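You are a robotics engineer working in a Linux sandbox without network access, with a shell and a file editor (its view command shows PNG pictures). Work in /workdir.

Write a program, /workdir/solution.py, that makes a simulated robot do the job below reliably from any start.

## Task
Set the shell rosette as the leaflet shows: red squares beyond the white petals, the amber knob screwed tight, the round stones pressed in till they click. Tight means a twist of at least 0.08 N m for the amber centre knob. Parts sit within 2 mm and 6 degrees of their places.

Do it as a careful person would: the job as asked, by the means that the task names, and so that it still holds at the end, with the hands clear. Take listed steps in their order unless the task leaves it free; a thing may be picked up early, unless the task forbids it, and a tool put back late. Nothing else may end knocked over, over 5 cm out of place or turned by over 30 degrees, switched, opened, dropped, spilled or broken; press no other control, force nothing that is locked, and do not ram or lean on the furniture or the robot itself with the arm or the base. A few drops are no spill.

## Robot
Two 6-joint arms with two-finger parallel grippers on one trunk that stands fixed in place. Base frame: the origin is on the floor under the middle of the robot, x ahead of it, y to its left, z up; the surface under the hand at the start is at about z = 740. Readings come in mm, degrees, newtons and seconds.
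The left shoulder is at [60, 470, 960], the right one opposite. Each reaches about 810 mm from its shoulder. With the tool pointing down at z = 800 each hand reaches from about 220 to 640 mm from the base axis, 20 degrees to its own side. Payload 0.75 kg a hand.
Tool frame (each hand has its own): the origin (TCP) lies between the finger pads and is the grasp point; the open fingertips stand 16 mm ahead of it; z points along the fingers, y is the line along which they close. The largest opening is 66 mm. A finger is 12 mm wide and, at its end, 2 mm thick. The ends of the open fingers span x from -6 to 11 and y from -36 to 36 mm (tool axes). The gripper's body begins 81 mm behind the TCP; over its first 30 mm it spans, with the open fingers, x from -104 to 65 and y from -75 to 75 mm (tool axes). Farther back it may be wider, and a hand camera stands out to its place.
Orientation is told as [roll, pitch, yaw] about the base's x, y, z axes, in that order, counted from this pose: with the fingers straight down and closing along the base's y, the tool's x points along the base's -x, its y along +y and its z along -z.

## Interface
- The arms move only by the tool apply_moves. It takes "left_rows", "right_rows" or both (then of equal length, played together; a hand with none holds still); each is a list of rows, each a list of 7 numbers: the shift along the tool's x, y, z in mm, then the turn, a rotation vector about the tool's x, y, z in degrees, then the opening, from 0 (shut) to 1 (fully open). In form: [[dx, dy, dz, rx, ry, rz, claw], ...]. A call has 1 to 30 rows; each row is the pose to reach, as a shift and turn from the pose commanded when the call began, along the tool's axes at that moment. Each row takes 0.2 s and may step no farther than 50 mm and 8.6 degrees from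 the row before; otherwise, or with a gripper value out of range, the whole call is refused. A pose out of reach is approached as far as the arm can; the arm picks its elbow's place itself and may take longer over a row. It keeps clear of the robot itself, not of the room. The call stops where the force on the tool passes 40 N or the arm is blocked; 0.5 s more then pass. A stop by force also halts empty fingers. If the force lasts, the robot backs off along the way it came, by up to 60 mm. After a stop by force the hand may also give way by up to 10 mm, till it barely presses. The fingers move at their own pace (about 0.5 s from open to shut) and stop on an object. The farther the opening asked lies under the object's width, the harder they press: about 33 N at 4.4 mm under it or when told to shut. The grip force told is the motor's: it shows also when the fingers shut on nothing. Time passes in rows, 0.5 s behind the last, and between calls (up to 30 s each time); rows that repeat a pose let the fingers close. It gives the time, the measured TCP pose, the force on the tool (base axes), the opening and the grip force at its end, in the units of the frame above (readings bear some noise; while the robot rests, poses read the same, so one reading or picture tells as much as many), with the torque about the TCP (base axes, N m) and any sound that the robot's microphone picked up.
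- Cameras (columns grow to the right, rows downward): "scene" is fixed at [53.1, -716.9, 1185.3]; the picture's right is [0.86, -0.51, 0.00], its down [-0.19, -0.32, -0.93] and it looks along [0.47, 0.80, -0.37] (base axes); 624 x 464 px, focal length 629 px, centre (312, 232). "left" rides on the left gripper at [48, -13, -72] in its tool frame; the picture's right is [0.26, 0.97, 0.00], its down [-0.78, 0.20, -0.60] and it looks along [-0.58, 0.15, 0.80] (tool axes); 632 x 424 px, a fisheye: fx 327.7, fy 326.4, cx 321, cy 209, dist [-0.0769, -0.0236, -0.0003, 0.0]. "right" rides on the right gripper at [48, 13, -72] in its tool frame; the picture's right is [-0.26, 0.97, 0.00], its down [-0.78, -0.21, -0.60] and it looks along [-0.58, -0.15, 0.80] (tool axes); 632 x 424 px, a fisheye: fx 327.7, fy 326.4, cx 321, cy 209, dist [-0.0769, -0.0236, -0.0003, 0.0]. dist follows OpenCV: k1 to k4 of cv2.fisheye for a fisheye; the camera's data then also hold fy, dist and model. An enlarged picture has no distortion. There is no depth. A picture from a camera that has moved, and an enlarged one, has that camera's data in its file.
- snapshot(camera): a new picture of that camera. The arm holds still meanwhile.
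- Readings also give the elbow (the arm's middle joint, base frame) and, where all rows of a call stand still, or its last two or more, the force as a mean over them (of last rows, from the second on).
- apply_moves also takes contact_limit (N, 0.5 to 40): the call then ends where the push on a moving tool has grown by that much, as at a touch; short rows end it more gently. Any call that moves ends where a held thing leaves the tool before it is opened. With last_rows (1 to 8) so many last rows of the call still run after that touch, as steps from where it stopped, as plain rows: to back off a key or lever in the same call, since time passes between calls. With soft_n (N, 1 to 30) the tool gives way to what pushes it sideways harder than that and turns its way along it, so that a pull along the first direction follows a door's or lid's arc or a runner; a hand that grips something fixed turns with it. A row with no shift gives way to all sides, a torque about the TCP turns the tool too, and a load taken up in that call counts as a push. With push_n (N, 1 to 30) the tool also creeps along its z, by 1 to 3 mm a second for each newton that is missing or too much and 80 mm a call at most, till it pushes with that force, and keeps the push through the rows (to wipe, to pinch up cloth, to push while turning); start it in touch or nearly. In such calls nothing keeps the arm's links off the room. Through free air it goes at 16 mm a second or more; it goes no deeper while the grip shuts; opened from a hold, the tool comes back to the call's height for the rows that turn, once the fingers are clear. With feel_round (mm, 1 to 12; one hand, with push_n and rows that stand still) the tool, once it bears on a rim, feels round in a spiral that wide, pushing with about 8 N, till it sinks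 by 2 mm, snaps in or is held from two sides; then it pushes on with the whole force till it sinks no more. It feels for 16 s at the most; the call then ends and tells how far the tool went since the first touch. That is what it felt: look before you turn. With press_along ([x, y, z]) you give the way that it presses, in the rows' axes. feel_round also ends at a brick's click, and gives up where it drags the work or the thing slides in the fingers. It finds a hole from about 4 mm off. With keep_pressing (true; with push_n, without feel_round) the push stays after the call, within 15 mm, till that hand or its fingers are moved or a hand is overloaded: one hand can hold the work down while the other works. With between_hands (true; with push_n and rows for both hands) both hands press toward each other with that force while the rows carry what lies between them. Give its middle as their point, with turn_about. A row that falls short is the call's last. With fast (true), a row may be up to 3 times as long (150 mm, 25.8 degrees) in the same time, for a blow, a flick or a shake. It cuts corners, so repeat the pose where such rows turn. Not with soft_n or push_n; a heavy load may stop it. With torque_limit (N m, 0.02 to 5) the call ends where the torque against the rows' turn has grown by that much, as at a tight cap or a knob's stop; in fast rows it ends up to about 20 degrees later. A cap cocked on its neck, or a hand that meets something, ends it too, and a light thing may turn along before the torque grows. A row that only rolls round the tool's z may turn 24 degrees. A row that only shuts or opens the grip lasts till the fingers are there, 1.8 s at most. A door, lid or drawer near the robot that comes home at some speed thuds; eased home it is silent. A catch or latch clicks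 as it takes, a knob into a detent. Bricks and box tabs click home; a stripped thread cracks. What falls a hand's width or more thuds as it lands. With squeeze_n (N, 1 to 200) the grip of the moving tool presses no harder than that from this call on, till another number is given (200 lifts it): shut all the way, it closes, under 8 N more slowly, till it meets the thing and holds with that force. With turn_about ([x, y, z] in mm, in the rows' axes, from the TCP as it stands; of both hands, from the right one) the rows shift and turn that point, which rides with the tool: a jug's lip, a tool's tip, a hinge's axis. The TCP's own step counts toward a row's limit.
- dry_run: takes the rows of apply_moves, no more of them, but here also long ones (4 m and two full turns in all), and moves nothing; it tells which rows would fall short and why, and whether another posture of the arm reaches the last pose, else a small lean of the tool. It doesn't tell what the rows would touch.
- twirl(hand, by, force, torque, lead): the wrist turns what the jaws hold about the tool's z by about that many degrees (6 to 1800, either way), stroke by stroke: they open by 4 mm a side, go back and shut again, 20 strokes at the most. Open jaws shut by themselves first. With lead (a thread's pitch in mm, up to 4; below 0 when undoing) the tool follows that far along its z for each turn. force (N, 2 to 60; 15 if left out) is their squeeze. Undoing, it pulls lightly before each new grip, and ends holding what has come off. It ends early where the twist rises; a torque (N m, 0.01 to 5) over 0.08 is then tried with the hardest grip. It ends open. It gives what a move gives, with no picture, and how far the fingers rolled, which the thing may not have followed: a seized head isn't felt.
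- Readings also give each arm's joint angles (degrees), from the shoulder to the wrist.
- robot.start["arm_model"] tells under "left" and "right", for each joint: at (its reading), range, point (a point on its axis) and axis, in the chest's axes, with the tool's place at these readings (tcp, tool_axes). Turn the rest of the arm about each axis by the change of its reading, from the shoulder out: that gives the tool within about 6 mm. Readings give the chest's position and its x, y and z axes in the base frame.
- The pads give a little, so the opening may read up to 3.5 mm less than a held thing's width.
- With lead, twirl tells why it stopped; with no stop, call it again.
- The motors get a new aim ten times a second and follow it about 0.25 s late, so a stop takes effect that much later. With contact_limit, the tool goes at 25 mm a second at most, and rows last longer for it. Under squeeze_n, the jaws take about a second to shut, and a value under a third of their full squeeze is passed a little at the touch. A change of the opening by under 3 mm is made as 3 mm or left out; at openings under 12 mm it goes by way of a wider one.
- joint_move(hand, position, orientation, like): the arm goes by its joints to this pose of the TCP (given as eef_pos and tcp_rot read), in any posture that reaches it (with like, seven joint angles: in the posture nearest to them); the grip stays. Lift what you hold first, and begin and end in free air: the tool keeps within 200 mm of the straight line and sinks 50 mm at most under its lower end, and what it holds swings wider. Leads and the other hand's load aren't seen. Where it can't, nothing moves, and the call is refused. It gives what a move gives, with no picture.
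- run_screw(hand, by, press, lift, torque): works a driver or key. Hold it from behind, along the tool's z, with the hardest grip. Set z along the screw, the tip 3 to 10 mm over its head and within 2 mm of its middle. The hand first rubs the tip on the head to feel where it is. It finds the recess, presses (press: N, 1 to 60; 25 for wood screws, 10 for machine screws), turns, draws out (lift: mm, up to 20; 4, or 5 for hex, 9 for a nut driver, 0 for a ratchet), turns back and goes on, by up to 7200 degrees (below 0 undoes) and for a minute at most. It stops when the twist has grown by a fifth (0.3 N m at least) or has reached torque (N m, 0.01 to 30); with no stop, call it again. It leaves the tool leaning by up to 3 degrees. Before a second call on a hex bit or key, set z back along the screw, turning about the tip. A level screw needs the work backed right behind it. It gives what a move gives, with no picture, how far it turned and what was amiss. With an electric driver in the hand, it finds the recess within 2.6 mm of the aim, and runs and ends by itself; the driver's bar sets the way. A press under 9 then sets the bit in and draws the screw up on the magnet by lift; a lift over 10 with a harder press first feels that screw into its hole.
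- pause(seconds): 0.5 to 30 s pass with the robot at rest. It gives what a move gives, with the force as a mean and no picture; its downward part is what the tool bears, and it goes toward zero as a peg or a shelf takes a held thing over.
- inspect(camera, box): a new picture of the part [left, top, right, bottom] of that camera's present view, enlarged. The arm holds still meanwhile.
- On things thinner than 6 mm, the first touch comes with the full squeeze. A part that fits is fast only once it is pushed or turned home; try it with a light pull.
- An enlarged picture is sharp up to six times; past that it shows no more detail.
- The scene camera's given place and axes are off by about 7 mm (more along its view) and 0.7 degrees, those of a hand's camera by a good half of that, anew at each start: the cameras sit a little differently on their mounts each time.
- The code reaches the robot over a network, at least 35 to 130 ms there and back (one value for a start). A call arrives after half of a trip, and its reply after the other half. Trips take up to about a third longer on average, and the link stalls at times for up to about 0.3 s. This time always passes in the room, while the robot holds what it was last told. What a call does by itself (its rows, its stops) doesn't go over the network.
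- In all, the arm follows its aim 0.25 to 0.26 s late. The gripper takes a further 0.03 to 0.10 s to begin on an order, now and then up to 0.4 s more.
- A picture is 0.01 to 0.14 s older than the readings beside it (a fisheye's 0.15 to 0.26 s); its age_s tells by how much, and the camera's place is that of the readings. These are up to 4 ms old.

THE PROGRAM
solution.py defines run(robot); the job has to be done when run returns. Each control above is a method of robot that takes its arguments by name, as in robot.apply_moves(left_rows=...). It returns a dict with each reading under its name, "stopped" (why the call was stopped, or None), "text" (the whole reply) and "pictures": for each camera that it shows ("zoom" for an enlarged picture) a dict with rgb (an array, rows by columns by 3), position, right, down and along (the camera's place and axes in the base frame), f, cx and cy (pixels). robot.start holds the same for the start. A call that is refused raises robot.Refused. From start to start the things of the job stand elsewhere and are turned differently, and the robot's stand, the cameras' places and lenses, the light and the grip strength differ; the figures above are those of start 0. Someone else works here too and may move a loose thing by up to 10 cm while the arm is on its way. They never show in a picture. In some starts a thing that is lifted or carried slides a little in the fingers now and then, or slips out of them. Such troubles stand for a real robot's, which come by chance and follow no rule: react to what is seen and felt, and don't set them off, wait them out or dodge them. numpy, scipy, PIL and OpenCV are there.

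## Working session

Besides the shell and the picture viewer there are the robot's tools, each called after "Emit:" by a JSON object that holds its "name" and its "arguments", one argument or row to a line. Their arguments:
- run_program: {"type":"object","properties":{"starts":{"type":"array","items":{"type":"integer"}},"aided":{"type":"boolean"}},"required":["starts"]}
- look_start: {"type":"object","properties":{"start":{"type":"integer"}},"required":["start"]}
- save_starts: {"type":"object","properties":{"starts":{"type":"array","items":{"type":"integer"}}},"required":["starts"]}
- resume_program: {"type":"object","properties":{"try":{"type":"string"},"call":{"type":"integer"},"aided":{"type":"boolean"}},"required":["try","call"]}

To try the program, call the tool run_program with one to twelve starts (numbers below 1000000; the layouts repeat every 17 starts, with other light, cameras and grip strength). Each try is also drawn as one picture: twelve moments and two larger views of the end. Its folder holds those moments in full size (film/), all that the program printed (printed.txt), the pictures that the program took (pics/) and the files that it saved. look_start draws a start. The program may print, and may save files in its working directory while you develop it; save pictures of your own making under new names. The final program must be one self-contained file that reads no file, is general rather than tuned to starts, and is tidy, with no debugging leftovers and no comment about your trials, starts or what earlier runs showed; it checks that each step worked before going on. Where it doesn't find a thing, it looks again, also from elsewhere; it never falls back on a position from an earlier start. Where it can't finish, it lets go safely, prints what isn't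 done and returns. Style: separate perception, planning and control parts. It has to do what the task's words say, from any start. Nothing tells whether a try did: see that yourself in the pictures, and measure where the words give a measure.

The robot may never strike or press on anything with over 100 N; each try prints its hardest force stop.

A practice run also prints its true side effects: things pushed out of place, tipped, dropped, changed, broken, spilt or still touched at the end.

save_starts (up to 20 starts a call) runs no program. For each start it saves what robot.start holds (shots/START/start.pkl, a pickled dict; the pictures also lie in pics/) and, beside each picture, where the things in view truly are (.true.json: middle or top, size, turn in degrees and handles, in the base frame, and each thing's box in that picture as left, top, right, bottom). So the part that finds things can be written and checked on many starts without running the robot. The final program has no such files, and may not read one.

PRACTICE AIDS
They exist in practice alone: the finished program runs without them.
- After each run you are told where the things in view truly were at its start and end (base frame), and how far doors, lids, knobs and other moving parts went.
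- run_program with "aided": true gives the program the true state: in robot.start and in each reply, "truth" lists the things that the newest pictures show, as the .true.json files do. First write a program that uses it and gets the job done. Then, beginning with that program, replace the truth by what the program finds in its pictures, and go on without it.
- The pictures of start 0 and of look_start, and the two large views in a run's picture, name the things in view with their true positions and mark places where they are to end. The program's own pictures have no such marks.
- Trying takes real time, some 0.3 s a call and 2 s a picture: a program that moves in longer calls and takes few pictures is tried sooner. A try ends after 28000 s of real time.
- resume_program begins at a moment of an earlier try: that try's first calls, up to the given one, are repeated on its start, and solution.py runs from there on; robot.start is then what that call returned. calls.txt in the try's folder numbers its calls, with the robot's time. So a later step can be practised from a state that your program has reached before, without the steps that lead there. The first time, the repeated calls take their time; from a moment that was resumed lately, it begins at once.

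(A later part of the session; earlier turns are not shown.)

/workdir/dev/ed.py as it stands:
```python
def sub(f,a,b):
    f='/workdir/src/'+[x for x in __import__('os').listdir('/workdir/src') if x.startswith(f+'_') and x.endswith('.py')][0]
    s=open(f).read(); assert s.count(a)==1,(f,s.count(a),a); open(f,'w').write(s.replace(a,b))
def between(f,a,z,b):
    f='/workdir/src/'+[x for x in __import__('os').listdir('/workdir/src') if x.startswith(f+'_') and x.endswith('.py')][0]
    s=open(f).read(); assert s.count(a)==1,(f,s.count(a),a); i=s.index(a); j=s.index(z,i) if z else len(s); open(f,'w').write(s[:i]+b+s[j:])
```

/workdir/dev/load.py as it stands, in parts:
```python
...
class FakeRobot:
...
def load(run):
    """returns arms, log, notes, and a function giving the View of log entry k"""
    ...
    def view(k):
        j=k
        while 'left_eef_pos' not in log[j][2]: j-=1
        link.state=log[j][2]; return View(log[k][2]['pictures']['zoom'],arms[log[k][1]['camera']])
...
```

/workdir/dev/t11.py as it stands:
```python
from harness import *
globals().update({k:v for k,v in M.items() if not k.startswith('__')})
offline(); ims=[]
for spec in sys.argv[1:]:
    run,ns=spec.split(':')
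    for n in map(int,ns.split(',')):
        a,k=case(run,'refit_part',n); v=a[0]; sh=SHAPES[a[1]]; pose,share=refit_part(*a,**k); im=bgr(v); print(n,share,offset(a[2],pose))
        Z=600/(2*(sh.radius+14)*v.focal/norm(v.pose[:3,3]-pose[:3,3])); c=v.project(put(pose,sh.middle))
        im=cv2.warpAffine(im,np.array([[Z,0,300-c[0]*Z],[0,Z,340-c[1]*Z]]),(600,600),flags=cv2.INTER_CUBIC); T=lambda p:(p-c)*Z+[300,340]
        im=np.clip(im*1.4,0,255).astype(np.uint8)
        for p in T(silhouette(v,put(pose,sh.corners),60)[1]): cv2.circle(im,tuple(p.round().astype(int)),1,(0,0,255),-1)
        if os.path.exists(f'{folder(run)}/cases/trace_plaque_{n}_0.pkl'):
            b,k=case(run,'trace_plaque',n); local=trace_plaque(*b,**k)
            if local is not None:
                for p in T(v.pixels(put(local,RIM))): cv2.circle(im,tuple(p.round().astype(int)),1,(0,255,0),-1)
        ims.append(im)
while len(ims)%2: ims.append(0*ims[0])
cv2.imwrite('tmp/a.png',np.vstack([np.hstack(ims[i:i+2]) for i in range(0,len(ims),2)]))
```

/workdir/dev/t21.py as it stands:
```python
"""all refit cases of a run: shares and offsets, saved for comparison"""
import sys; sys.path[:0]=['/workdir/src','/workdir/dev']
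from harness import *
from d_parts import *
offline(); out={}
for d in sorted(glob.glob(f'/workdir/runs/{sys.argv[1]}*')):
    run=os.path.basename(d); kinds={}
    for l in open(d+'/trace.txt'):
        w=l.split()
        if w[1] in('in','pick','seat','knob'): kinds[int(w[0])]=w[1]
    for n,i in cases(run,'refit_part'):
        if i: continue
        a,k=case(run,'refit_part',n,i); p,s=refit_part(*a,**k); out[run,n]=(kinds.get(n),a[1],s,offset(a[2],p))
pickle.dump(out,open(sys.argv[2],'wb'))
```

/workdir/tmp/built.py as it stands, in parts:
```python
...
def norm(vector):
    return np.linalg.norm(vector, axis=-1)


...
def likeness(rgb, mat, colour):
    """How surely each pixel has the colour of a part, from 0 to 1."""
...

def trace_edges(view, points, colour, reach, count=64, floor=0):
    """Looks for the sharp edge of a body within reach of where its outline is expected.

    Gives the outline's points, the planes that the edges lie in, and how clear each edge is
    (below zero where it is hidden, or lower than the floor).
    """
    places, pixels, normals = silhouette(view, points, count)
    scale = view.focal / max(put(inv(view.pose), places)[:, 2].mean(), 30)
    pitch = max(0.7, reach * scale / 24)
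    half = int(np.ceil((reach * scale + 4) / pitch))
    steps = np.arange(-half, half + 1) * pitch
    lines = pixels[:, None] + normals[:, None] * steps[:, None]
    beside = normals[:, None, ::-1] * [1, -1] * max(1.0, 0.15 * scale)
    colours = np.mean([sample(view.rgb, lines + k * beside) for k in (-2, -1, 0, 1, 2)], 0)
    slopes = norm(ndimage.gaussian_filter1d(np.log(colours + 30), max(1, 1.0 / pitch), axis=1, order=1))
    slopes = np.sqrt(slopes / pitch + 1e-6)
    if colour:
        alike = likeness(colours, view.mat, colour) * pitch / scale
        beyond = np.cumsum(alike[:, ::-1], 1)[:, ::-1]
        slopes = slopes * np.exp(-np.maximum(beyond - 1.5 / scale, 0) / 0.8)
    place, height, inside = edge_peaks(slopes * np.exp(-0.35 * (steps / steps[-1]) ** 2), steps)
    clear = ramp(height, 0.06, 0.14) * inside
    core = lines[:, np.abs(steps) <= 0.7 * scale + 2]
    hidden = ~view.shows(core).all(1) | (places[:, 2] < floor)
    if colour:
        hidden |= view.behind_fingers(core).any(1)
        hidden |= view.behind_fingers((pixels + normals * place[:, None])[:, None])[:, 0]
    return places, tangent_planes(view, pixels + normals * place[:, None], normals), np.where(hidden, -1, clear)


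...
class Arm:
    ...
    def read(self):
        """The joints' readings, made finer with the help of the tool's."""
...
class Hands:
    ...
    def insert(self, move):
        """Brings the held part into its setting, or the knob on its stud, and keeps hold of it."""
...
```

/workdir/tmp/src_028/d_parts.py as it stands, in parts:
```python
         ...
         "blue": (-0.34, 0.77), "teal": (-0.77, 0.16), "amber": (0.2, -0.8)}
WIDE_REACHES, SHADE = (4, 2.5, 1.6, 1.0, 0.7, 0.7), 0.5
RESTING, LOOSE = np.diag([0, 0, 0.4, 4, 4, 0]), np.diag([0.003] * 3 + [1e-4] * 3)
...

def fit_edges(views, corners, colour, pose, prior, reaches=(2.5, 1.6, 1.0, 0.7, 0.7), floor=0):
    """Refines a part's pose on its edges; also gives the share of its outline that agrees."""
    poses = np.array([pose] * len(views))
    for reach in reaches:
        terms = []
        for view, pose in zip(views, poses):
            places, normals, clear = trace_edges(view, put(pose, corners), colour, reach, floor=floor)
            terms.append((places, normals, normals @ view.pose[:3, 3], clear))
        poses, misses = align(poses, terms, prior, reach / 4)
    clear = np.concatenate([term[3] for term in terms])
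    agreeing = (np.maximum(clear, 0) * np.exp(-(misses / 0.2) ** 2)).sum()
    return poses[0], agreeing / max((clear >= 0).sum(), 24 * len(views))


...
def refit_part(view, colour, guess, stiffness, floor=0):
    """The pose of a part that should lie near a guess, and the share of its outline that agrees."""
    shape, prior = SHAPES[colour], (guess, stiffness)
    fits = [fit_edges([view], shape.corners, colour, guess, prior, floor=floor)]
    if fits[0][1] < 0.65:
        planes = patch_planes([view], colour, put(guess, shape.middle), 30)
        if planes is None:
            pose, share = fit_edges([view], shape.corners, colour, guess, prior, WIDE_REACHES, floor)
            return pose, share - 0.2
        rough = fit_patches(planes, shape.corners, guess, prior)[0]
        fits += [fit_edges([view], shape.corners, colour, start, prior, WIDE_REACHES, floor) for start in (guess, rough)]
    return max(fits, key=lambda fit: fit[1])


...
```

View /workdir/tmp/a.png

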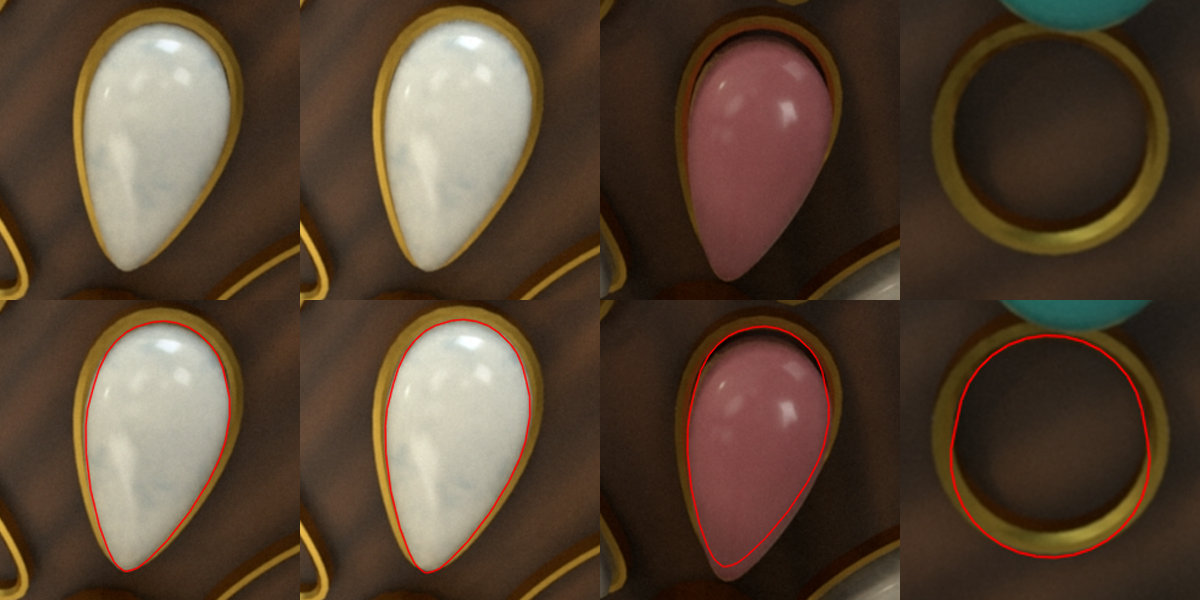

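```bash
cd /workdir; cat > /tmp/e.py <<'EOF'
import sys; sys.path.insert(0,'/workdir/dev')
from ed import *
sub('d','''        alike = likeness(colours, view.mat, colour) * pitch / scale
        beyond = np.cumsum(alike[:, ::-1], 1)[:, ::-1]
        slopes = slopes * np.exp(-np.maximum(beyond - 1.5 / scale, 0) / 0.8)
''','''        slopes = slopes * outline_odds(colours, view.mat, colour, pitch / scale, 1.5 / scale)
''')
sub('d','''def trace_edges(''','''def outline_odds(colours, mat, colour, pitch, blur):
    """Weights for places along lines out of a part: its outline has its colour within, and none beyond."""
    alike = likeness(colours, mat, colour)
    foreign = likeness(colours, mat, "amber") if colour == "white" else (1 - alike) * (colour != "amber")
    beyond = np.cumsum(alike[:, ::-1], 1)[:, ::-1] * pitch
    within = np.cumsum(foreign * (beyond < 0.3), 1) * pitch
    return np.exp(-(np.maximum(beyond - blur, 0) + np.clip(within - blur - 0.2, 0, 0.6)) / 0.8)


def trace_edges(''')
EOF
python3 /tmp/e.py; time python3 dev/t21.py 028 tmp/refit1.pkl
cat > dev/t22.py <<'EOF'
import pickle,sys,numpy as np
np.set_printoptions(precision=1,suppress=True)
a,b=(pickle.load(open(f,'rb')) for f in sys.argv[1:3])
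for kind in('in','pick','seat','knob'):
    for col in('white','pink','teal','red','blue','amber'):
        K=[k for k in a if a[k][:2]==(kind,col)]
        if K: print(kind,col,len(K),*['| mean %.2f min %.2f off %.2f'%(np.mean([x[k][2] for k in K]),np.min([x[k][2] for k in K]),np.mean([np.linalg.norm(x[k][3][:3]) for k in K])) for x in(a,b)])
for k in a:
    if abs(a[k][2]-b[k][2])>float(sys.argv[3]) or np.abs(a[k][3]-b[k][3])[:3].max()>0.7: print(k,*a[k][:2],'%.2f %.2f'%(a[k][2],b[k][2]),a[k][3],b[k][3])
EOF
python3 dev/t22.py tmp/refit0.pkl tmp/refit1.pkl 0.2
```

```text
in white 36 | mean 0.84 min 0.40 off 0.96 | mean 0.84 min 0.40 off 0.95
in pink 50 | mean 0.84 min 0.57 off 0.89 | mean 0.82 min 0.48 off 0.91
in teal 75 | mean 0.86 min 0.61 off 0.88 | mean 0.74 min 0.46 off 1.23
in red 35 | mean 0.85 min 0.57 off 1.04 | mean 0.67 min 0.41 off 1.39
in blue 61 | mean 0.80 min 0.33 off 1.62 | mean 0.80 min 0.33 off 1.37
in amber 27 | mean 0.67 min 0.48 off 0.69 | mean 0.67 min 0.48 off 0.69
pick white 44 | mean 0.83 min -0.09 off 0.93 | mean 0.86 min -0.09 off 0.91
pick pink 49 | mean 0.90 min 0.50 off 0.86 | mean 0.88 min 0.45 off 0.80
pick teal 79 | mean 0.90 min -0.08 off 0.71 | mean 0.87 min -0.19 off 0.71
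pick red 30 | mean 0.92 min 0.83 off 0.67 | mean 0.81 min 0.57 off 0.71
pick blue 49 | mean 0.91 min 0.69 off 0.69 | mean 0.89 min 0.65 off 0.68
pick amber 29 | mean 0.60 min 0.47 off 1.08 | mean 0.60 min 0.47 off 1.08
seat white 33 | mean 0.57 min 0.25 off 1.15 | mean 0.71 min 0.44 off 0.97
seat pink 35 | mean 0.59 min 0.34 off 1.18 | mean 0.78 min 0.36 off 0.92
seat teal 81 | mean 0.69 min 0.30 off 1.07 | mean 0.76 min 0.45 off 1.03
seat red 35 | mean 0.65 min 0.37 off 0.87 | mean 0.77 min 0.37 off 0.44
seat blue 34 | mean 0.74 min 0.54 off 0.65 | mean 0.82 min 0.50 off 0.59
knob amber 72 | mean 0.54 min 0.43 off 2.30 | mean 0.54 min 0.43 off 2.30
('028_start1', 372) seat white 0.39 0.66 [ 1.2 -0.1  0.8  1.   1.9 -5. ] [ 0.5  0.3  0.9  0.   0.6 -2.9]
('028_start1', 428) in pink 0.66 0.48 [ 0.2 -0.3  0.2 -1.7 -1.   0.1] [ 0.5 -1.2 -0.3 -0.6 -0.3  0.2]
('028_start1', 472) in pink 0.72 0.55 [-0.6 -1.   0.9 -1.7  1.  -0.3] [-0.6  0.3 -0.5 -3.1  1.8 -0.2]
('028_start1', 582) in teal 0.78 0.56 [ 0.2 -0.1 -0.9  0.7  1.2  0. ] [-0.4  0.1 -2.1  1.7  2.9 -0. ]
('028_start1', 704) in teal 0.61 0.53 [ 0.3  0.1 -0.5  0.1 -0.1  0. ] [ 0.9  0.7 -1.5  0.8 -0.8  0. ]
('028_start1', 729) in teal 0.78 0.70 [-0.4 -0.6  0.5  0.6 -0.3  0. ] [ 0.2  0.4 -0.5  2.  -1.2 -0. ]
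('028_start1', 916) in red 0.95 0.66 [-0.4 -0.   1.2  0.  -0.1  0. ] [-0.2 -0.   0.6  0.2 -0.7 -0. ]
('028_start1', 924) seat red 0.69 0.93 [ 0.1 -1.   0.5  1.2  0.2  0.6] [-0.  -0.1  0.3  0.  -0.3  0.1]
('028_start1', 941) in red 0.76 0.42 [ 0.  -0.2 -0.3 -1.   0.3 -0. ] [ 0.4  0.6 -1.5 -3.6  1.1  0. ]
('028_start1', 949) seat red 0.66 0.89 [ 0.3  0.2  0.3 -0.3  0.7  0.7] [ 0.3  0.3  0.2 -0.2  0.4  0.2]
('028_start1', 966) in red 0.89 0.55 [ 0.9  0.8 -0.  -0.4  0.4  0.1] [ 1.4  1.1 -0.4 -3.3  3.5 -0. ]
('028_start1', 974) seat red 0.63 0.87 [ 0.4 -0.6  0.4  0.9  1.3  1.1] [ 0.2 -0.1  0.2  0.1 -0.3 -0. ]
('028_start1', 1022) in blue 0.94 0.59 [-0.2 -0.4  1.1 -0.1  0.  -0. ] [ 0.5  1.6 -1.4  3.5 -1.  -0. ]
('028_start10', 257) seat white 0.56 0.80 [ 0.6 -0.1  1.1  0.9  1.  -5.4] [-0.1 -0.1  0.4  0.4 -0.  -0.6]
('028_start10', 395) seat pink 0.56 0.79 [ 0.2  0.   0.8 -0.1  0.1 -0.3] [ 0.2 -0.   0.9  0.2  0.1 -0.3]
('028_start10', 422) seat pink 0.38 0.83 [ 0.4  0.9  0.9 -1.6  1.7 -6.6] [-0.3  0.1  0.6 -0.   0.1 -0.4]
('028_start10', 438) in teal 0.98 0.76 [ 0.1 -0.2  0.4  0.2  0.2  0. ] [ 0.5 -0.5 -0.6  0.2  0.2  0. ]
('028_start10', 464) in teal 0.86 0.75 [ 0.4 -0.4  1.   0.1  0.2  0. ] [ 0.8 -0.5 -0.   0.3  0.5 -0. ]
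('028_start10', 489) in teal 0.83 0.78 [ 0.1 -0.3  0.1  0.2  0.2 -0. ] [ 0.5 -0.6 -0.8 -0.5 -0.5  0. ]
('028_start10', 521) in teal 0.80 0.63 [ 0.6 -0.2  0.6  0.3  0.5  0. ] [ 1.2 -0.5 -0.3  0.1  0.1  0. ]
('028_start10', 551) in teal 0.61 0.83 [ 0.9 -0.   2.  -1.4 -5.  -0. ] [-0.2  0.1  0.7 -0.  -0.1  0. ]
('028_start10', 625) in blue 0.90 0.63 [ 0.5  0.7  0.1 -0.1  0.   0.1] [ 1.2  1.6 -0.9  3.1 -1.8  0. ]
('028_start10', 656) pick red 0.93 0.66 [-0.2  0.2  0.   0.   0.  -0.4] [ 0.1  0.1 -0.4 -0.  -0.  -0.4]
('028_start10', 672) seat red 0.69 0.93 [-0.1 -0.9  0.3  1.3  0.2  0.6] [-0.2 -0.3  0.2  0.2 -0.5 -0.1]
('028_start10', 682) pick red 0.83 0.57 [-0.3  0.4 -0.8  0.  -0.   0.3] [-0.1  0.5 -1.  -0.  -0.  -0.1]
('028_start10', 689) in red 0.82 0.42 [ 0.2  0.3  0.2 -0.9  0.3  0. ] [ 1.2  2.  -2.2 -5.6  1.6  0. ]
('028_start10', 712) pick red 0.88 0.61 [ 0.2  0.6 -0.2 -0.  -0.  -0.4] [ 0.5  0.7 -0.5 -0.  -0.  -0.3]
('028_start10', 719) in red 0.89 0.65 [ 0.4  0.3 -0.3  0.2 -0.2  0. ] [ 0.5  0.4 -0.6 -3.2  3.4 -0. ]
('028_start10', 725) in red 0.81 0.58 [-0.2 -0.2  0.1 -0.7  0.8 -0. ] [ 0.6  0.1 -0.6 -2.8  2.9  0. ]
('028_start10', 735) seat red 0.64 0.81 [ 0.4 -0.8  0.3  0.9  0.9  0.7] [-0.  -0.1 -0.   0.3  0.2  0.1]
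('028_start10', 805) in blue 0.50 0.88 [ 2.6  0.2  4.7  1.9 -8.2  0.1] [ 0.2 -0.1  0.  -0.1  0.5 -0. ]
('028_start10', 829) in blue 0.70 0.95 [ 1.3 -0.3  0.9  0.8 -3.5  0. ] [ 0.2 -0.1 -0.6 -0.2  0.9 -0. ]
('028_start10', 852) in blue 0.35 0.93 [-0.2  0.1  3.1  0.6 -2.7 -0. ] [-1.  -0.3  0.9  0.1 -0.3 -0.1]
('028_start10', 874) in blue 0.54 0.90 [ 2.3  0.2  4.3  1.7 -7.6  0. ] [ 0.3 -0.1  0.5  0.1 -0.4 -0.1]
('028_start10', 878) in blue 0.84 0.43 [ 1.6  2.2 -3.9  7.5 -5.3  0. ] [ 0.8  1.3 -3.3  2.3 -1.6 -0. ]
('028_start10', 901) in blue 0.64 0.91 [ 1.5  0.2  2.9  1.4 -5.9  0. ] [ 0.3  0.   0.5  0.3 -1.2 -0. ]
('028_start10', 923) in blue 0.45 0.97 [ 0.4 -0.3  1.6  1.  -4.2  0. ] [-0.5 -0.1  0.4  0.2 -0.7 -0. ]
('028_start10', 945) in blue 0.61 0.94 [ 1.7  0.1  3.8  1.4 -6.2 -0. ] [ 0.1 -0.1  0.5  0.2 -0.7  0. ]
('028_start10', 969) in blue 0.59 0.89 [ 1.7  0.2  3.5  1.6 -7.  -0. ] [ 0.2 -0.   0.8  0.3 -1.3 -0. ]
('028_start10', 973) in blue 0.45 0.41 [ 0.2  0.5 -2.8  2.1 -1.5 -0. ] [-0.   0.2 -2.1  0.9 -0.6 -0. ]
('028_start10', 992) in blue 0.47 0.97 [ 0.  -0.2  0.7  0.4 -1.6  0. ] [-0.3 -0.1  0.3  0.2 -0.7 -0. ]
('028_start10', 1029) seat teal 0.35 0.54 [-0.7 -0.9  0.7  0.7 -0.7  0. ] [ 0.   0.1  1.1  0.1  0.  -0.3]
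('028_start10', 1031) seat red 0.81 0.76 [-1.4 -0.4  0.4  0.5 -1.3  0.2] [-0.3 -0.2  0.4  0.4 -0.6  0.1]
('028_start11', 427) seat pink 0.39 0.65 [-0.2 -0.5  1.1  2.  -1.3 -3.3] [-0.2  0.4  0.7  0.2 -0.9 -0.2]
('028_start11', 472) in teal 0.78 0.83 [-0.2  0.1  0.2  0.4  0.5  0. ] [ 0.2  0.  -0.7  0.1  0.1  0. ]
('028_start11', 563) in teal 0.87 0.64 [ 0.4 -0.7 -0.4 -1.1 -0.9 -0. ] [ 0.6 -0.8 -0.9 -1.1 -0.9 -0. ]
('028_start11', 652) in blue 0.93 0.61 [-0.   0.1 -0.7 -0.   0.  -0. ] [ 1.1  1.7 -2.7  3.3 -1.9 -0. ]
('028_start11', 669) in blue 0.94 0.66 [ 0.1  0.3  0.  -0.2  0.1 -0.1] [ 1.1  1.7 -2.   1.8 -1.1 -0. ]
('028_start11', 702) in red 0.89 0.45 [ 0.4  0.5  1.4 -0.4  0.5  0. ] [ 1.1  1.  -0.4  0.  -0.  -0. ]
('028_start11', 734) seat red 0.71 0.85 [ 0.6 -0.1  0.4 -0.3  1.   0.5] [-0.4  0.  -0.  -0.3 -0.2  0. ]
('028_start11', 762) seat red 0.61 0.89 [-0.5 -0.6  0.5  1.6 -0.5  1.4] [-0.2 -0.2  0.3  0.2 -0.5  0.2]
('028_start11', 804) in blue 0.88 0.66 [ 0.   0.1  0.5 -0.1  0.   0. ] [ 0.7  1.7 -1.7  0.9 -0.4  0. ]
('028_start11', 866) seat blue 0.55 0.77 [-0.2  0.1  0.8 -0.1  0.1 -0.8] [-0.3  0.2  1.  -0.1 -0.  -0.6]
('028_start13', 107) in teal 0.82 0.51 [ 0.1 -0.1 -0.3  0.   0.   0. ] [ 1.5 -2.  -3.3 -2.5 -1.4  0. ]
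('028_start13', 317) seat white 0.39 0.75 [ 0.7 -0.   0.9  1.   1.2 -5. ] [-0.3  0.1  0.4  0.2  0.1 -1.2]
('028_start13', 391) pick pink 0.90 0.58 [0.2 1.1 0.3 0.  0.  0.4] [ 0.5  0.6 -0.2  0.  -0.  -0.4]
('028_start13', 408) seat pink 0.57 0.81 [-0.1  0.5  1.1  0.2  1.5 -1. ] [-0.3  0.4  0.9  0.1  1.6  0.2]
('028_start13', 435) seat pink 0.45 0.77 [ 0.6 -0.4  1.   0.7 -0.5 -3.2] [ 0.   0.5  0.8 -0.9  0.5 -0. ]
('028_start13', 477) seat pink 0.37 0.83 [ 0.6  1.2  0.8 -1.9  1.7 -5.5] [-0.1  0.3  0.5 -0.1  0.2 -0.7]
('028_start13', 552) in teal 0.88 0.58 [-0.5  0.3  0.6  0.   0.  -0. ] [ 0.4 -0.1 -1.6 -1.1 -1.2  0. ]
('028_start13', 583) in teal 0.91 0.70 [-0.7  0.9  1.5  0.6  0.4  0. ] [-0.2  0.4  0.5 -0.6 -0.4 -0. ]
('028_start13', 611) in teal 0.80 0.64 [-0.3  0.2  1.3  0.2  0.2 -0. ] [ 0.9 -0.5 -1.7 -1.  -1.1  0. ]
('028_start13', 638) in teal 0.80 0.72 [ 0.2 -0.1  0.3  0.6  0.4  0. ] [ 0.6 -0.7 -0.5 -0.7 -0.4  0. ]
('028_start13', 706) in red 0.92 0.67 [-0.8 -0.3  1.  -0.1  0.3  0.1] [-0.1 -0.3 -0.8  0.3 -1.3  0. ]
('028_start13', 715) seat red 0.70 0.87 [ 0.  -0.9  0.4  1.1  0.3  0.6] [ 0.  -0.2  0.1 -0.1 -0.3  0. ]
('028_start13', 726) pick red 0.90 0.70 [-0.2  0.2 -0.5 -0.  -0.   0.2] [-0.   0.3 -0.7 -0.  -0.   0.1]
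('028_start13', 734) in red 0.78 0.46 [ 0.4  0.5  0.  -1.1  0.3 -0. ] [ 0.4  0.7 -0.3 -0.9  0.3  0. ]
('028_start13', 744) seat red 0.67 0.83 [ 0.7 -0.5  0.3  0.4  1.3  0.5] [-0.4 -0.1  0.1  0.1  0.9  0.8]
('028_start13', 853) in blue 0.98 0.50 [-0.1 -0.4  0.9  0.2 -0.  -0. ] [ 0.3  1.  -1.   1.9 -0.5  0. ]
('028_start13', 902) seat blue 0.70 0.90 [ 0.6  0.   0.5  0.2  0.9 -0.3] [-0.3 -0.4  0.2  0.2 -0.3 -0. ]
('028_start13', 923) seat pink 0.34 0.36 [-1.5  1.1  1.4 -0.9 -0.4  3.1] [ 0.6 -0.3  1.9  0.2  1.1  0.6]
('028_start13', 925) seat pink 0.69 0.93 [-0.5 -1.2  0.8  1.  -0.7 -2.3] [ 0.  -0.2  0.5  0.1  0.2  0.2]
('028_start15', 97) pick pink 0.89 0.64 [-0.4 -0.4  0.6 -0.  -0.  -0.2] [ 0.1  0.1 -0.3 -0.   0.  -1.5]
('028_start15', 310) seat white 0.37 0.69 [ 0.2 -0.2  0.8  1.9  0.3 -1.1] [-0.2  0.1  0.8  0.9 -0.   0.1]
('028_start15', 429) seat pink 0.54 0.81 [-0.4 -0.   0.8 -0.5 -1.3 -4. ] [ 0.2 -0.2  0.7  0.   0.1 -0.9]
('028_start15', 458) seat pink 0.35 0.82 [ 0.2  1.1  0.7 -1.6  1.8 -6.6] [-0.5  0.4  0.5 -0.2  0.1 -1. ]
('028_start15', 542) in teal 0.85 0.64 [-0.3  0.1  1.6  0.4  0.4  0. ] [ 0.6 -0.4 -0.8  0.1  0.1 -0. ]
('028_start15', 646) in teal 0.81 0.46 [ 0.4 -0.3  0.5  0.5  0.5  0. ] [ 1.2 -0.9 -0.7 -0.2 -0.2  0. ]
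('028_start15', 690) in red 0.92 0.65 [-0.8 -0.2  1.1 -0.   0.1  0. ] [-0.6 -0.2  0.7 -0.   0.1  0. ]
('028_start15', 700) seat red 0.67 0.85 [-0.1 -1.2  0.2  1.6  0.3  0.5] [-0.2 -0.3  0.1  0.4 -0.4 -0.3]
('028_start15', 718) in red 0.88 0.66 [ 0.2  0.2  1.  -0.4  0.1 -0. ] [ 1.   2.7 -2.  -5.1  1.3  0. ]
('028_start15', 775) in blue 0.75 0.69 [ 1.   1.1  0.9 -0.5  0.5 -0.1] [ 1.5  1.4  0.1 -0.5  0.5 -0. ]
('028_start15', 804) in blue 0.97 0.75 [-0.1 -0.3  0.9 -0.2  0.1 -0. ] [ 0.1  0.   0.4 -0.   0.   0. ]
('028_start15', 830) in blue 0.48 0.93 [-1.1  0.   0.5  1.3 -4.9  0. ] [ 1.   0.2 -0.5 -0.1  0.2  0. ]
('028_start15', 871) seat teal 0.30 0.52 [-1.   0.4  0.2 -0.2 -0.9 -0.2] [ 0.1  0.9 -0.1 -0.8  0.   0. ]
('028_start15', 873) seat teal 0.44 0.68 [ 0.2 -0.2  1.5  0.   0.2  0. ] [ 0.  -0.2  1.   0.1 -0.1 -0. ]
('028_start15', 875) seat teal 0.38 0.70 [ 0.1  0.7  0.5 -0.5  0.1  0.1] [-0.1 -0.1  0.6 -0.   0.1  0.2]
('028_start15', 877) seat pink 0.52 0.83 [-0.3  1.2  1.3 -1.1 -0.2  3.2] [-0.2  0.4  1.  -0.1  0.3  1. ]
('028_start16', 105) in teal 0.93 0.55 [ 0.2 -0.  -0.2  0.4  0.6  0. ] [ 2.5 -0.6 -3.1 -0.9 -1.5 -0. ]
('028_start16', 120) in teal 0.90 0.60 [ 0.  -0.6 -0.2  0.9 -0.  -0. ] [ 0.3 -2.8 -2.8 -0.7  0.   0. ]
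('028_start16', 146) in teal 0.92 0.52 [-0.  -0.1 -0.3 -0.8  0.4  0. ] [ 1.4  1.5 -2.8  0.3 -0.1 -0. ]
('028_start16', 790) in teal 0.97 0.91 [-0.6  0.4  0.9  0.3  0.3 -0. ] [-0.2  0.2  0.1  0.2  0.2 -0. ]
('028_start16', 825) in teal 0.91 0.52 [-0.2  0.3  0.1 -0.  -0.   0. ] [ 0.6 -0.4 -2.1 -3.4 -1.9  0. ]
('028_start16', 963) pick red 0.94 0.73 [-0.  -0.6  0.1  0.   0.  -0.5] [ 0.2 -0.5 -0.2 -0.  -0.  -0.6]
('028_start16', 969) in red 0.92 0.63 [-1.3 -0.2  1.3 -0.   0.1  0. ] [-0.6 -0.3 -0.3  0.3 -1.3  0.1]
('028_start16', 979) seat red 0.64 0.75 [ 0.3 -0.8  0.5  1.2  0.6  0.5] [0.  0.2 0.6 0.9 0.5 0.9]
('028_start16', 1033) seat red 0.59 0.84 [ 0.3 -0.8  0.3  1.1  1.2  1. ] [-0.  -0.1  0.   0.2 -0.2 -0.1]
('028_start16', 1050) in blue 0.88 0.61 [-0.3 -0.1  0.9  0.  -0.  -0. ] [ 0.1  0.1  0.5  0.7 -0.7 -0. ]
('028_start16', 1076) in blue 0.82 0.58 [-0.5 -1.1  1.1  0.  -0.   0. ] [ 0.2  0.1 -0.5  1.8 -0.6  0. ]
('028_start2', 104) in teal 0.89 0.50 [ 0.1 -0.1  0.1 -0.1 -0.1  0. ] [ 1.3 -1.3 -1.9 -3.2 -1.9  0. ]
('028_start2', 387) seat white 0.45 0.84 [-0.6  0.9  1.  -2.1 -0.2 -5.8] [-0.4  0.2  0.6 -0.2 -0.1 -0.2]
('028_start2', 397) pick pink 0.90 0.76 [ 1.  -1.1  0.9 -0.  -0.  -0.1] [ 1.3 -0.5 -0.2  0.   0.  -0.8]
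('028_start2', 403) in pink 0.87 0.64 [ 0.1 -0.1  0.5 -1.1  0.7 -0.2] [-0.   0.2  0.1 -0.9  0.6 -0.1]
('028_start2', 512) seat pink 0.64 0.85 [ 0.3  0.9  0.8 -0.5  1.4 -4.8] [ 0.   0.4  0.3  0.4  0.4 -0.4]
('028_start2', 530) in teal 0.91 0.79 [-0.5  0.2  0.8 -1.6 -1.3  0. ] [-0.1  0.1 -0.7 -2.6 -2.3  0. ]
('028_start2', 585) in teal 0.87 0.51 [ 0.6 -0.3 -0.5  0.1  0.2 -0. ] [-0.   0.3 -2.4  1.   1.7 -0. ]
('028_start2', 600) in teal 0.82 0.76 [-0.1  0.   0.6  0.4  0.3  0. ] [ 0.1 -0.1 -0.1 -0.1 -0.   0. ]
('028_start2', 629) in teal 0.89 0.77 [-0.2 -0.2  0.5  0.  -0.   0. ] [ 0.2  0.2 -0.2  0.9 -0.6  0. ]
('028_start2', 800) seat red 0.69 0.72 [-0.2 -1.3  0.2  1.5  0.   0.5] [-0.4 -0.3  0.5  0.3 -0.6  0. ]
('028_start2', 817) in red 0.79 0.45 [ 0.3  0.7  0.5 -0.7  0.3  0. ] [ 1.1  2.3 -1.6 -3.   1.1  0. ]
('028_start2', 850) in red 0.94 0.69 [ 1.5  1.3  1.2  0.3 -0.4  0. ] [ 2.3  1.8  0.4 -2.4  2.9 -0. ]
('028_start2', 889) seat blue 0.79 0.77 [-0.4 -0.4  1.   0.2 -0.5 -0.4] [-0.2 -0.2  0.3  0.9  0.9  1. ]
('028_start2', 905) in blue 0.97 0.58 [-0.3 -0.4  0.5  0.1 -0.  -0. ] [ 0.3  1.2 -1.4  3.6 -1.3 -0. ]
('028_start2', 930) in blue 0.62 0.90 [-0.4  0.1  0.6  0.5 -3.   0. ] [ 0.5 -0.   0.1  0.1 -0.4 -0. ]
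('028_start3', 300) seat white 0.40 0.68 [ 0.9 -0.7  0.9  1.7  1.1 -5.4] [ 0.5 -0.2  0.9  0.3  0.7 -2.6]
('028_start3', 358) seat white 0.38 0.76 [-0.1  1.1  0.9 -2.1  0.6 -6.6] [-0.3  0.2  0.6 -0.2 -0.1 -0.6]
('028_start3', 410) seat pink 0.47 0.80 [ 0.3 -0.2  1.1  1.3  1.2 -0.2] [ 0.1 -0.2  1.   1.1  0.7  0.2]
('028_start3', 468) seat pink 0.39 0.87 [ 0.6  0.5  0.9 -0.7  1.6 -7.3] [-0.2  0.3  0.5 -0.1  0.2 -1.1]
('028_start3', 486) in teal 0.91 0.56 [-0.   0.   1.1  0.6  1.1 -0. ] [ 1.9 -0.6 -2.1 -1.6 -2.7  0. ]
('028_start3', 512) in teal 0.83 0.76 [ 0.5 -0.4  1.4  0.5  0.5 -0. ] [ 1.2 -0.8 -0.7  0.1  0.1 -0. ]
('028_start3', 538) in teal 0.88 0.58 [ 0.4 -0.2  1.2  0.2  0.3 -0. ] [ 0.9 -0.4  0.3 -0.2 -0.4 -0. ]
('028_start3', 564) in teal 0.78 0.54 [-0.1  0.   0.9 -0.7 -0.7 -0. ] [ 1.  -0.9 -1.2 -0.9 -0.9 -0. ]
('028_start3', 706) in teal 0.92 0.75 [ 0.1 -0.1  0.3  0.3  0.3 -0. ] [ 0.7 -0.6 -0.5 -0.7 -0.7  0. ]
('028_start3', 792) in red 0.57 0.41 [ 0.1  0.7  0.6 -0.1  0.   0. ] [ 0.5  2.2 -1.4  2.4 -0.7 -0. ]
('028_start3', 801) in red 0.91 0.65 [-0.3 -0.8 -0.8  1.1 -0.3 -0. ] [ 0.  -0.4 -1.7  1.7 -0.5  0. ]
('028_start3', 856) seat red 0.37 0.77 [-0.3 -0.2  0.4 -0.  -0.3  0.2] [-0.2 -0.4  0.3  1.   0.   0.7]
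('028_start3', 910) in blue 0.47 0.78 [ 0.1 -0.6  1.8  3.4  0.8 -0. ] [-0.3  1.   0.4 -0.   0.1 -0.1]
('028_start3', 921) in blue 0.81 0.33 [-0.   0.8  0.1 -1.8 -0.4  0. ] [-0.7  3.4 -2.3 -8.7 -2.   0.2]
('028_start3', 989) seat blue 0.59 0.86 [ 0.3 -0.4  0.2 -0.1  1.2  0.8] [-0.4  0.   0.   0.2 -0.2  0.2]
('028_start5', 260) seat white 0.49 0.63 [ 0.7 -0.1  1.4  0.7  1.  -6.3] [-0.1  0.   0.9  0.2 -0.3 -0.4]
('028_start5', 302) seat white 0.44 0.70 [-0.3 -0.2  0.9  0.1 -0.6 -0.6] [-0.4 -0.   0.9  0.1 -0.8  0.1]
('028_start5', 428) seat pink 0.41 0.84 [ 0.3  1.   0.7 -0.6  1.9 -5.4] [-0.3  0.3  0.4 -0.2 -0.2 -1.4]
('028_start5', 444) in teal 0.91 0.74 [ 0.4 -0.4  1.1 -0.1 -0.2  0. ] [ 1.  -0.5 -0.6  0.1  0.2  0. ]
('028_start5', 501) in teal 0.85 0.84 [-0.5 -0.2  1.  -2.5  2.6 -0. ] [ 0.2  0.2  0.4  0.5 -0.6  0. ]
('028_start5', 521) in teal 0.70 0.77 [ 0.4 -0.3  0.3  0.4  0.7 -0. ] [ 1.1 -0.4 -0.8  0.1  0.2 -0. ]
('028_start5', 578) in teal 0.91 0.56 [ 0.   0.3  0.4 -0.5 -0.2 -0. ] [-1.2  1.5 -1.9  2.8  1.5 -0. ]
('028_start5', 661) in red 0.96 0.73 [-0.7 -0.1  1.1 -0.   0.1 -0. ] [-0.  -0.1 -0.3  0.4 -1.9  0. ]
('028_start5', 673) seat red 0.67 0.93 [-0.1 -1.1  0.3  1.5  0.2  0.6] [-0.3 -0.3  0.3  0.4 -0.5  0. ]
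('028_start5', 691) in red 0.82 0.61 [ 0.1 -0.4  0.6 -0.5  0.2  0. ] [ 0.9  1.6 -1.9 -3.3  1.1  0. ]
('028_start5', 727) in red 0.89 0.58 [ 0.4  0.3 -0.   0.  -0.1  0. ] [ 0.6  0.5 -0.4 -0.2  0.3 -0. ]
('028_start5', 820) seat blue 0.66 0.91 [ 0.5  0.3  0.3 -0.   0.9 -0.5] [-0.4 -0.   0.2 -0.2 -0.3 -0.1]
('028_start5', 845) seat white 0.64 0.85 [ 0.1 -0.5  1.4 -0.3 -0.4 -0.2] [-0.1 -0.2  1.4  0.2 -0.2 -0.7]
('028_start5', 847) seat blue 0.54 0.50 [ 0.6  0.4  0.7 -0.3  0.8 -0. ] [-0.2 -0.2  1.   0.2 -0.1  0.4]
('028_start7', 303) seat white 0.25 0.71 [ 0.1 -0.4  1.1  0.4 -0.3 -0.1] [-0.3  0.2  1.  -0.4 -0.5  0.1]
('028_start7', 309) pick white 0.31 0.68 [ 0.2 -1.   0.4  0.  -0.  -1. ] [-0.3 -0.5  0.4  0.   0.   0.4]
('028_start7', 317) pick white 0.35 0.75 [-0.1 -0.7  0.4  0.  -0.  -1.4] [-0.5 -0.2  0.3  0.  -0.  -0.5]
('028_start7', 334) seat white 0.27 0.68 [ 0.5 -0.4  1.2  0.7  0.  -0.8] [-0.3  0.5  1.1 -0.2 -0.3  0.3]
('028_start7', 340) pick white 0.35 0.67 [ 0.8 -0.8  0.3  0.   0.  -2.9] [-0.2  0.3  0.5  0.  -0.   0.1]
('028_start7', 346) pick white 0.37 0.66 [ 0.4  1.   0.3  0.  -0.  -2.3] [-0.1  1.6  0.4  0.  -0.  -1. ]
('028_start7', 361) seat white 0.36 0.73 [-0.  -0.2  1.2  0.1 -0.6 -0.2] [-0.2 -0.   1.  -0.1 -0.5  0.7]
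('028_start7', 492) in pink 0.86 0.69 [ 0.4  0.4  0.8  0.4 -0.2  0.1] [ 0.3  1.1 -0.1 -0.8  0.4 -0.1]
('028_start7', 516) in teal 0.92 0.73 [ 0.1 -0.2  1.   0.6  0.6 -0. ] [ 0.7 -0.4 -0.3 -0.9 -0.9  0. ]
('028_start7', 541) in teal 0.78 0.79 [-1.3  1.   0.7 -0.2 -0.2  0. ] [-0.9  0.7 -0.1 -1.  -1.1 -0. ]
('028_start7', 687) in blue 0.95 0.65 [-0.1 -0.   0.2  0.1 -0.1 -0. ] [ 1.2  0.7 -1.4  1.7 -2.9  0. ]
('028_start7', 722) in red 0.92 0.68 [-0.4 -0.1  1.5 -0.2  0.7  0. ] [-0.2 -0.1  1.1 -0.1  0.2  0. ]
('028_start7', 739) seat red 0.71 0.69 [ 0.4 -0.9  0.3  1.1  0.6  0.5] [ 0.1  0.1  0.3  0.1 -0.2 -0.1]
('028_start7', 791) seat red 0.64 0.87 [ 0.2 -0.7  0.3  0.8  1.1  1.3] [-0.  -0.2 -0.1  0.2 -0.2  0.4]
('028_start7', 866) in blue 0.33 0.85 [ 1.3 -0.1  3.1  2.1 -6.6 -0.1] [-0.2 -0.1  1.2  0.4 -1.2 -0. ]
real	0m22.411s
user	0m21.720s
sys	0m0.487s
```

```bash
cd /workdir; python3 dev/t11.py 028_start13:107,853 028_start10:689,878 >/dev/null
```

```text
(no output)
```

View /workdir/tmp/a.png

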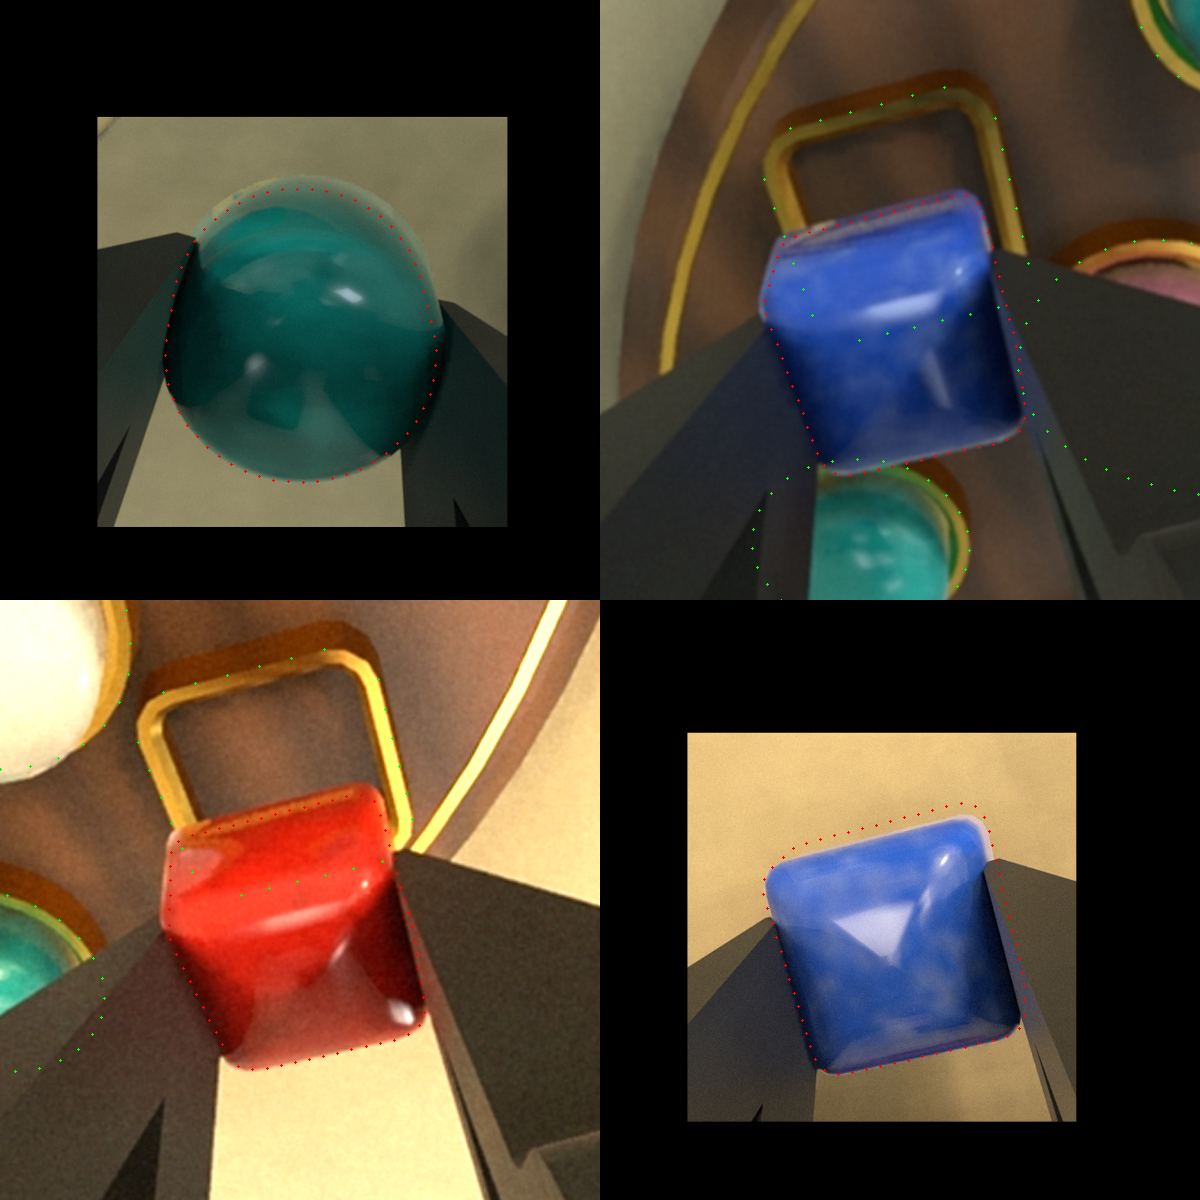

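```bash
cd /workdir; cat > /tmp/e.py <<'EOF'
import sys; sys.path.insert(0,'/workdir/dev')
from ed import *
between('d','def outline_odds','def trace_edges','''def outline_odds(colours, mat, colour, pitch, blur):
    """Weights for places along lines out of a part: its colour ends at its outline, and no rim lies within."""
    beyond = np.cumsum(likeness(colours, mat, colour)[:, ::-1], 1)[:, ::-1] * pitch
    within = np.cumsum(likeness(colours, mat, "amber") * (beyond < 0.3), 1) * pitch * (colour != "amber")
    return np.exp(-(np.maximum(beyond - blur, 0) + np.clip(within - blur - 0.2, 0, 0.6)) / 0.8)


''')
sub('d','''def fit_edges(views, corners, colour, pose, prior, reaches=(2.5, 1.6, 1.0, 0.7, 0.7), floor=0):''','''def fit_edges(views, corners, colour, pose, prior, reaches, floor):''')
sub('d','''    fits = [fit_edges([view], shape.corners, colour, guess, prior, floor=floor)]
    if fits[0][1] < 0.65:''','''    fits = [fit_edges([view], shape.corners, colour, guess, prior, REACHES[first:], floor) for first in (1, 3)]
    if max(share for _, share in fits) < 0.7:''')
s=open('/workdir/src/d_parts.py').read().replace('WIDE_REACHES, SHADE = (4, 2.5, 1.6, 1.0, 0.7, 0.7), 0.5','REACHES, SHADE = (4, 2.5, 1.6, 1.0, 0.7, 0.7), 0.5').replace('WIDE_REACHES','REACHES'); open('/workdir/src/d_parts.py','w').write(s)
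EOF
python3 /tmp/e.py; time python3 dev/t21.py 028 tmp/refit1.pkl;  python3 dev/t22.py tmp/refit0.pkl tmp/refit1.pkl 0.2 | grep -v "') seat\|) seat"
```

```text
in white 36 | mean 0.84 min 0.40 off 0.96 | mean 0.84 min 0.40 off 0.95
in pink 50 | mean 0.84 min 0.57 off 0.89 | mean 0.85 min 0.57 off 0.88
in teal 75 | mean 0.86 min 0.61 off 0.88 | mean 0.87 min 0.62 off 0.86
in red 35 | mean 0.85 min 0.57 off 1.04 | mean 0.83 min 0.56 off 1.14
in blue 61 | mean 0.80 min 0.33 off 1.62 | mean 0.87 min 0.46 off 1.20
in amber 27 | mean 0.67 min 0.48 off 0.69 | mean 0.68 min 0.49 off 0.69
pick white 44 | mean 0.83 min -0.09 off 0.93 | mean 0.86 min -0.09 off 0.91
pick pink 49 | mean 0.90 min 0.50 off 0.86 | mean 0.91 min 0.50 off 0.86
pick teal 79 | mean 0.90 min -0.08 off 0.71 | mean 0.90 min -0.08 off 0.71
pick red 30 | mean 0.92 min 0.83 off 0.67 | mean 0.92 min 0.83 off 0.67
pick blue 49 | mean 0.91 min 0.69 off 0.69 | mean 0.91 min 0.68 off 0.69
pick amber 29 | mean 0.60 min 0.47 off 1.08 | mean 0.61 min 0.49 off 1.08
seat white 33 | mean 0.57 min 0.25 off 1.15 | mean 0.71 min 0.45 off 0.97
seat pink 35 | mean 0.59 min 0.34 off 1.18 | mean 0.67 min 0.33 off 0.97
seat teal 81 | mean 0.69 min 0.30 off 1.07 | mean 0.69 min 0.30 off 1.06
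seat red 35 | mean 0.65 min 0.37 off 0.87 | mean 0.74 min 0.43 off 0.50
seat blue 34 | mean 0.74 min 0.54 off 0.65 | mean 0.75 min 0.54 off 0.64
knob amber 72 | mean 0.54 min 0.43 off 2.30 | mean 0.55 min 0.43 off 2.30
('028_start10', 551) in teal 0.61 0.76 [ 0.9 -0.   2.  -1.4 -5.  -0. ] [-0.1  0.1  1.2  0.   0.   0. ]
('028_start10', 805) in blue 0.50 0.81 [ 2.6  0.2  4.7  1.9 -8.2  0.1] [ 0.2 -0.1  0.2 -0.1  0.7 -0. ]
('028_start10', 829) in blue 0.70 0.74 [ 1.3 -0.3  0.9  0.8 -3.5  0. ] [ 0.2 -0.1 -0.3 -0.2  1.  -0. ]
('028_start10', 852) in blue 0.35 0.94 [-0.2  0.1  3.1  0.6 -2.7 -0. ] [-1.  -0.4  1.   0.1 -0.2 -0.1]
('028_start10', 874) in blue 0.54 0.80 [ 2.3  0.2  4.3  1.7 -7.6  0. ] [ 0.3 -0.1  0.5  0.1 -0.5 -0.1]
('028_start10', 901) in blue 0.64 0.88 [ 1.5  0.2  2.9  1.4 -5.9  0. ] [ 0.3  0.   0.7  0.2 -1.   0. ]
('028_start10', 923) in blue 0.45 0.98 [ 0.4 -0.3  1.6  1.  -4.2  0. ] [-0.5 -0.2  0.4  0.2 -0.7 -0. ]
('028_start10', 945) in blue 0.61 0.87 [ 1.7  0.1  3.8  1.4 -6.2 -0. ] [ 0.1 -0.1  0.5  0.2 -0.7  0. ]
('028_start10', 969) in blue 0.59 0.88 [ 1.7  0.2  3.5  1.6 -7.  -0. ] [ 0.2 -0.1  1.   0.3 -1.1 -0. ]
('028_start10', 973) in blue 0.45 0.46 [ 0.2  0.5 -2.8  2.1 -1.5 -0. ] [-0.1  0.1 -1.6  1.1 -0.8 -0. ]
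('028_start10', 992) in blue 0.47 0.96 [ 0.  -0.2  0.7  0.4 -1.6  0. ] [-0.3 -0.2  0.4  0.1 -0.6  0. ]
('028_start15', 830) in blue 0.48 0.93 [-1.1  0.   0.5  1.3 -4.9  0. ] [ 1.   0.2 -0.5 -0.1  0.2  0. ]
('028_start3', 792) in red 0.57 0.70 [ 0.1  0.7  0.6 -0.1  0.   0. ] [ 0.5  2.1 -1.1  2.1 -0.7 -0. ]
('028_start3', 801) in red 0.91 0.58 [-0.3 -0.8 -0.8  1.1 -0.3 -0. ] [ 0.5  1.1 -2.7  6.8 -2.1 -0. ]
('028_start3', 910) in blue 0.47 0.71 [ 0.1 -0.6  1.8  3.4  0.8 -0. ] [-0.3  1.   0.5 -0.2  0.  -0.1]
('028_start7', 309) pick white 0.31 0.68 [ 0.2 -1.   0.4  0.  -0.  -1. ] [-0.3 -0.5  0.4  0.   0.   0.4]
('028_start7', 317) pick white 0.35 0.75 [-0.1 -0.7  0.4  0.  -0.  -1.4] [-0.5 -0.2  0.3  0.  -0.  -0.5]
('028_start7', 340) pick white 0.35 0.67 [ 0.8 -0.8  0.3  0.   0.  -2.9] [-0.2  0.3  0.5  0.  -0.   0.1]
('028_start7', 346) pick white 0.37 0.66 [ 0.4  1.   0.3  0.  -0.  -2.3] [-0.1  1.6  0.4  0.  -0.  -1. ]
('028_start7', 866) in blue 0.33 0.67 [ 1.3 -0.1  3.1  2.1 -6.6 -0.1] [ 0.3  0.   1.6  1.2 -3.8 -0. ]
real	0m25.505s
user	0m25.130s
sys	0m0.364s
```

```bash
cd /workdir; python3 dev/t11.py 028_start3:792,801 028_start7:866 028_start3:910
```

```text
792 0.7029224336604456 [ 0.49  2.08 -1.12  2.14 -0.66 -0.02]
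801 0.5830230011446026 [ 0.49  1.11 -2.66  6.76 -2.14 -0.04]
866 0.6713851601566236 [ 0.25  0.    1.58  1.19 -3.76 -0.04]
910 0.7067445860158821 [-0.27  1.    0.47 -0.18  0.01 -0.08]
```

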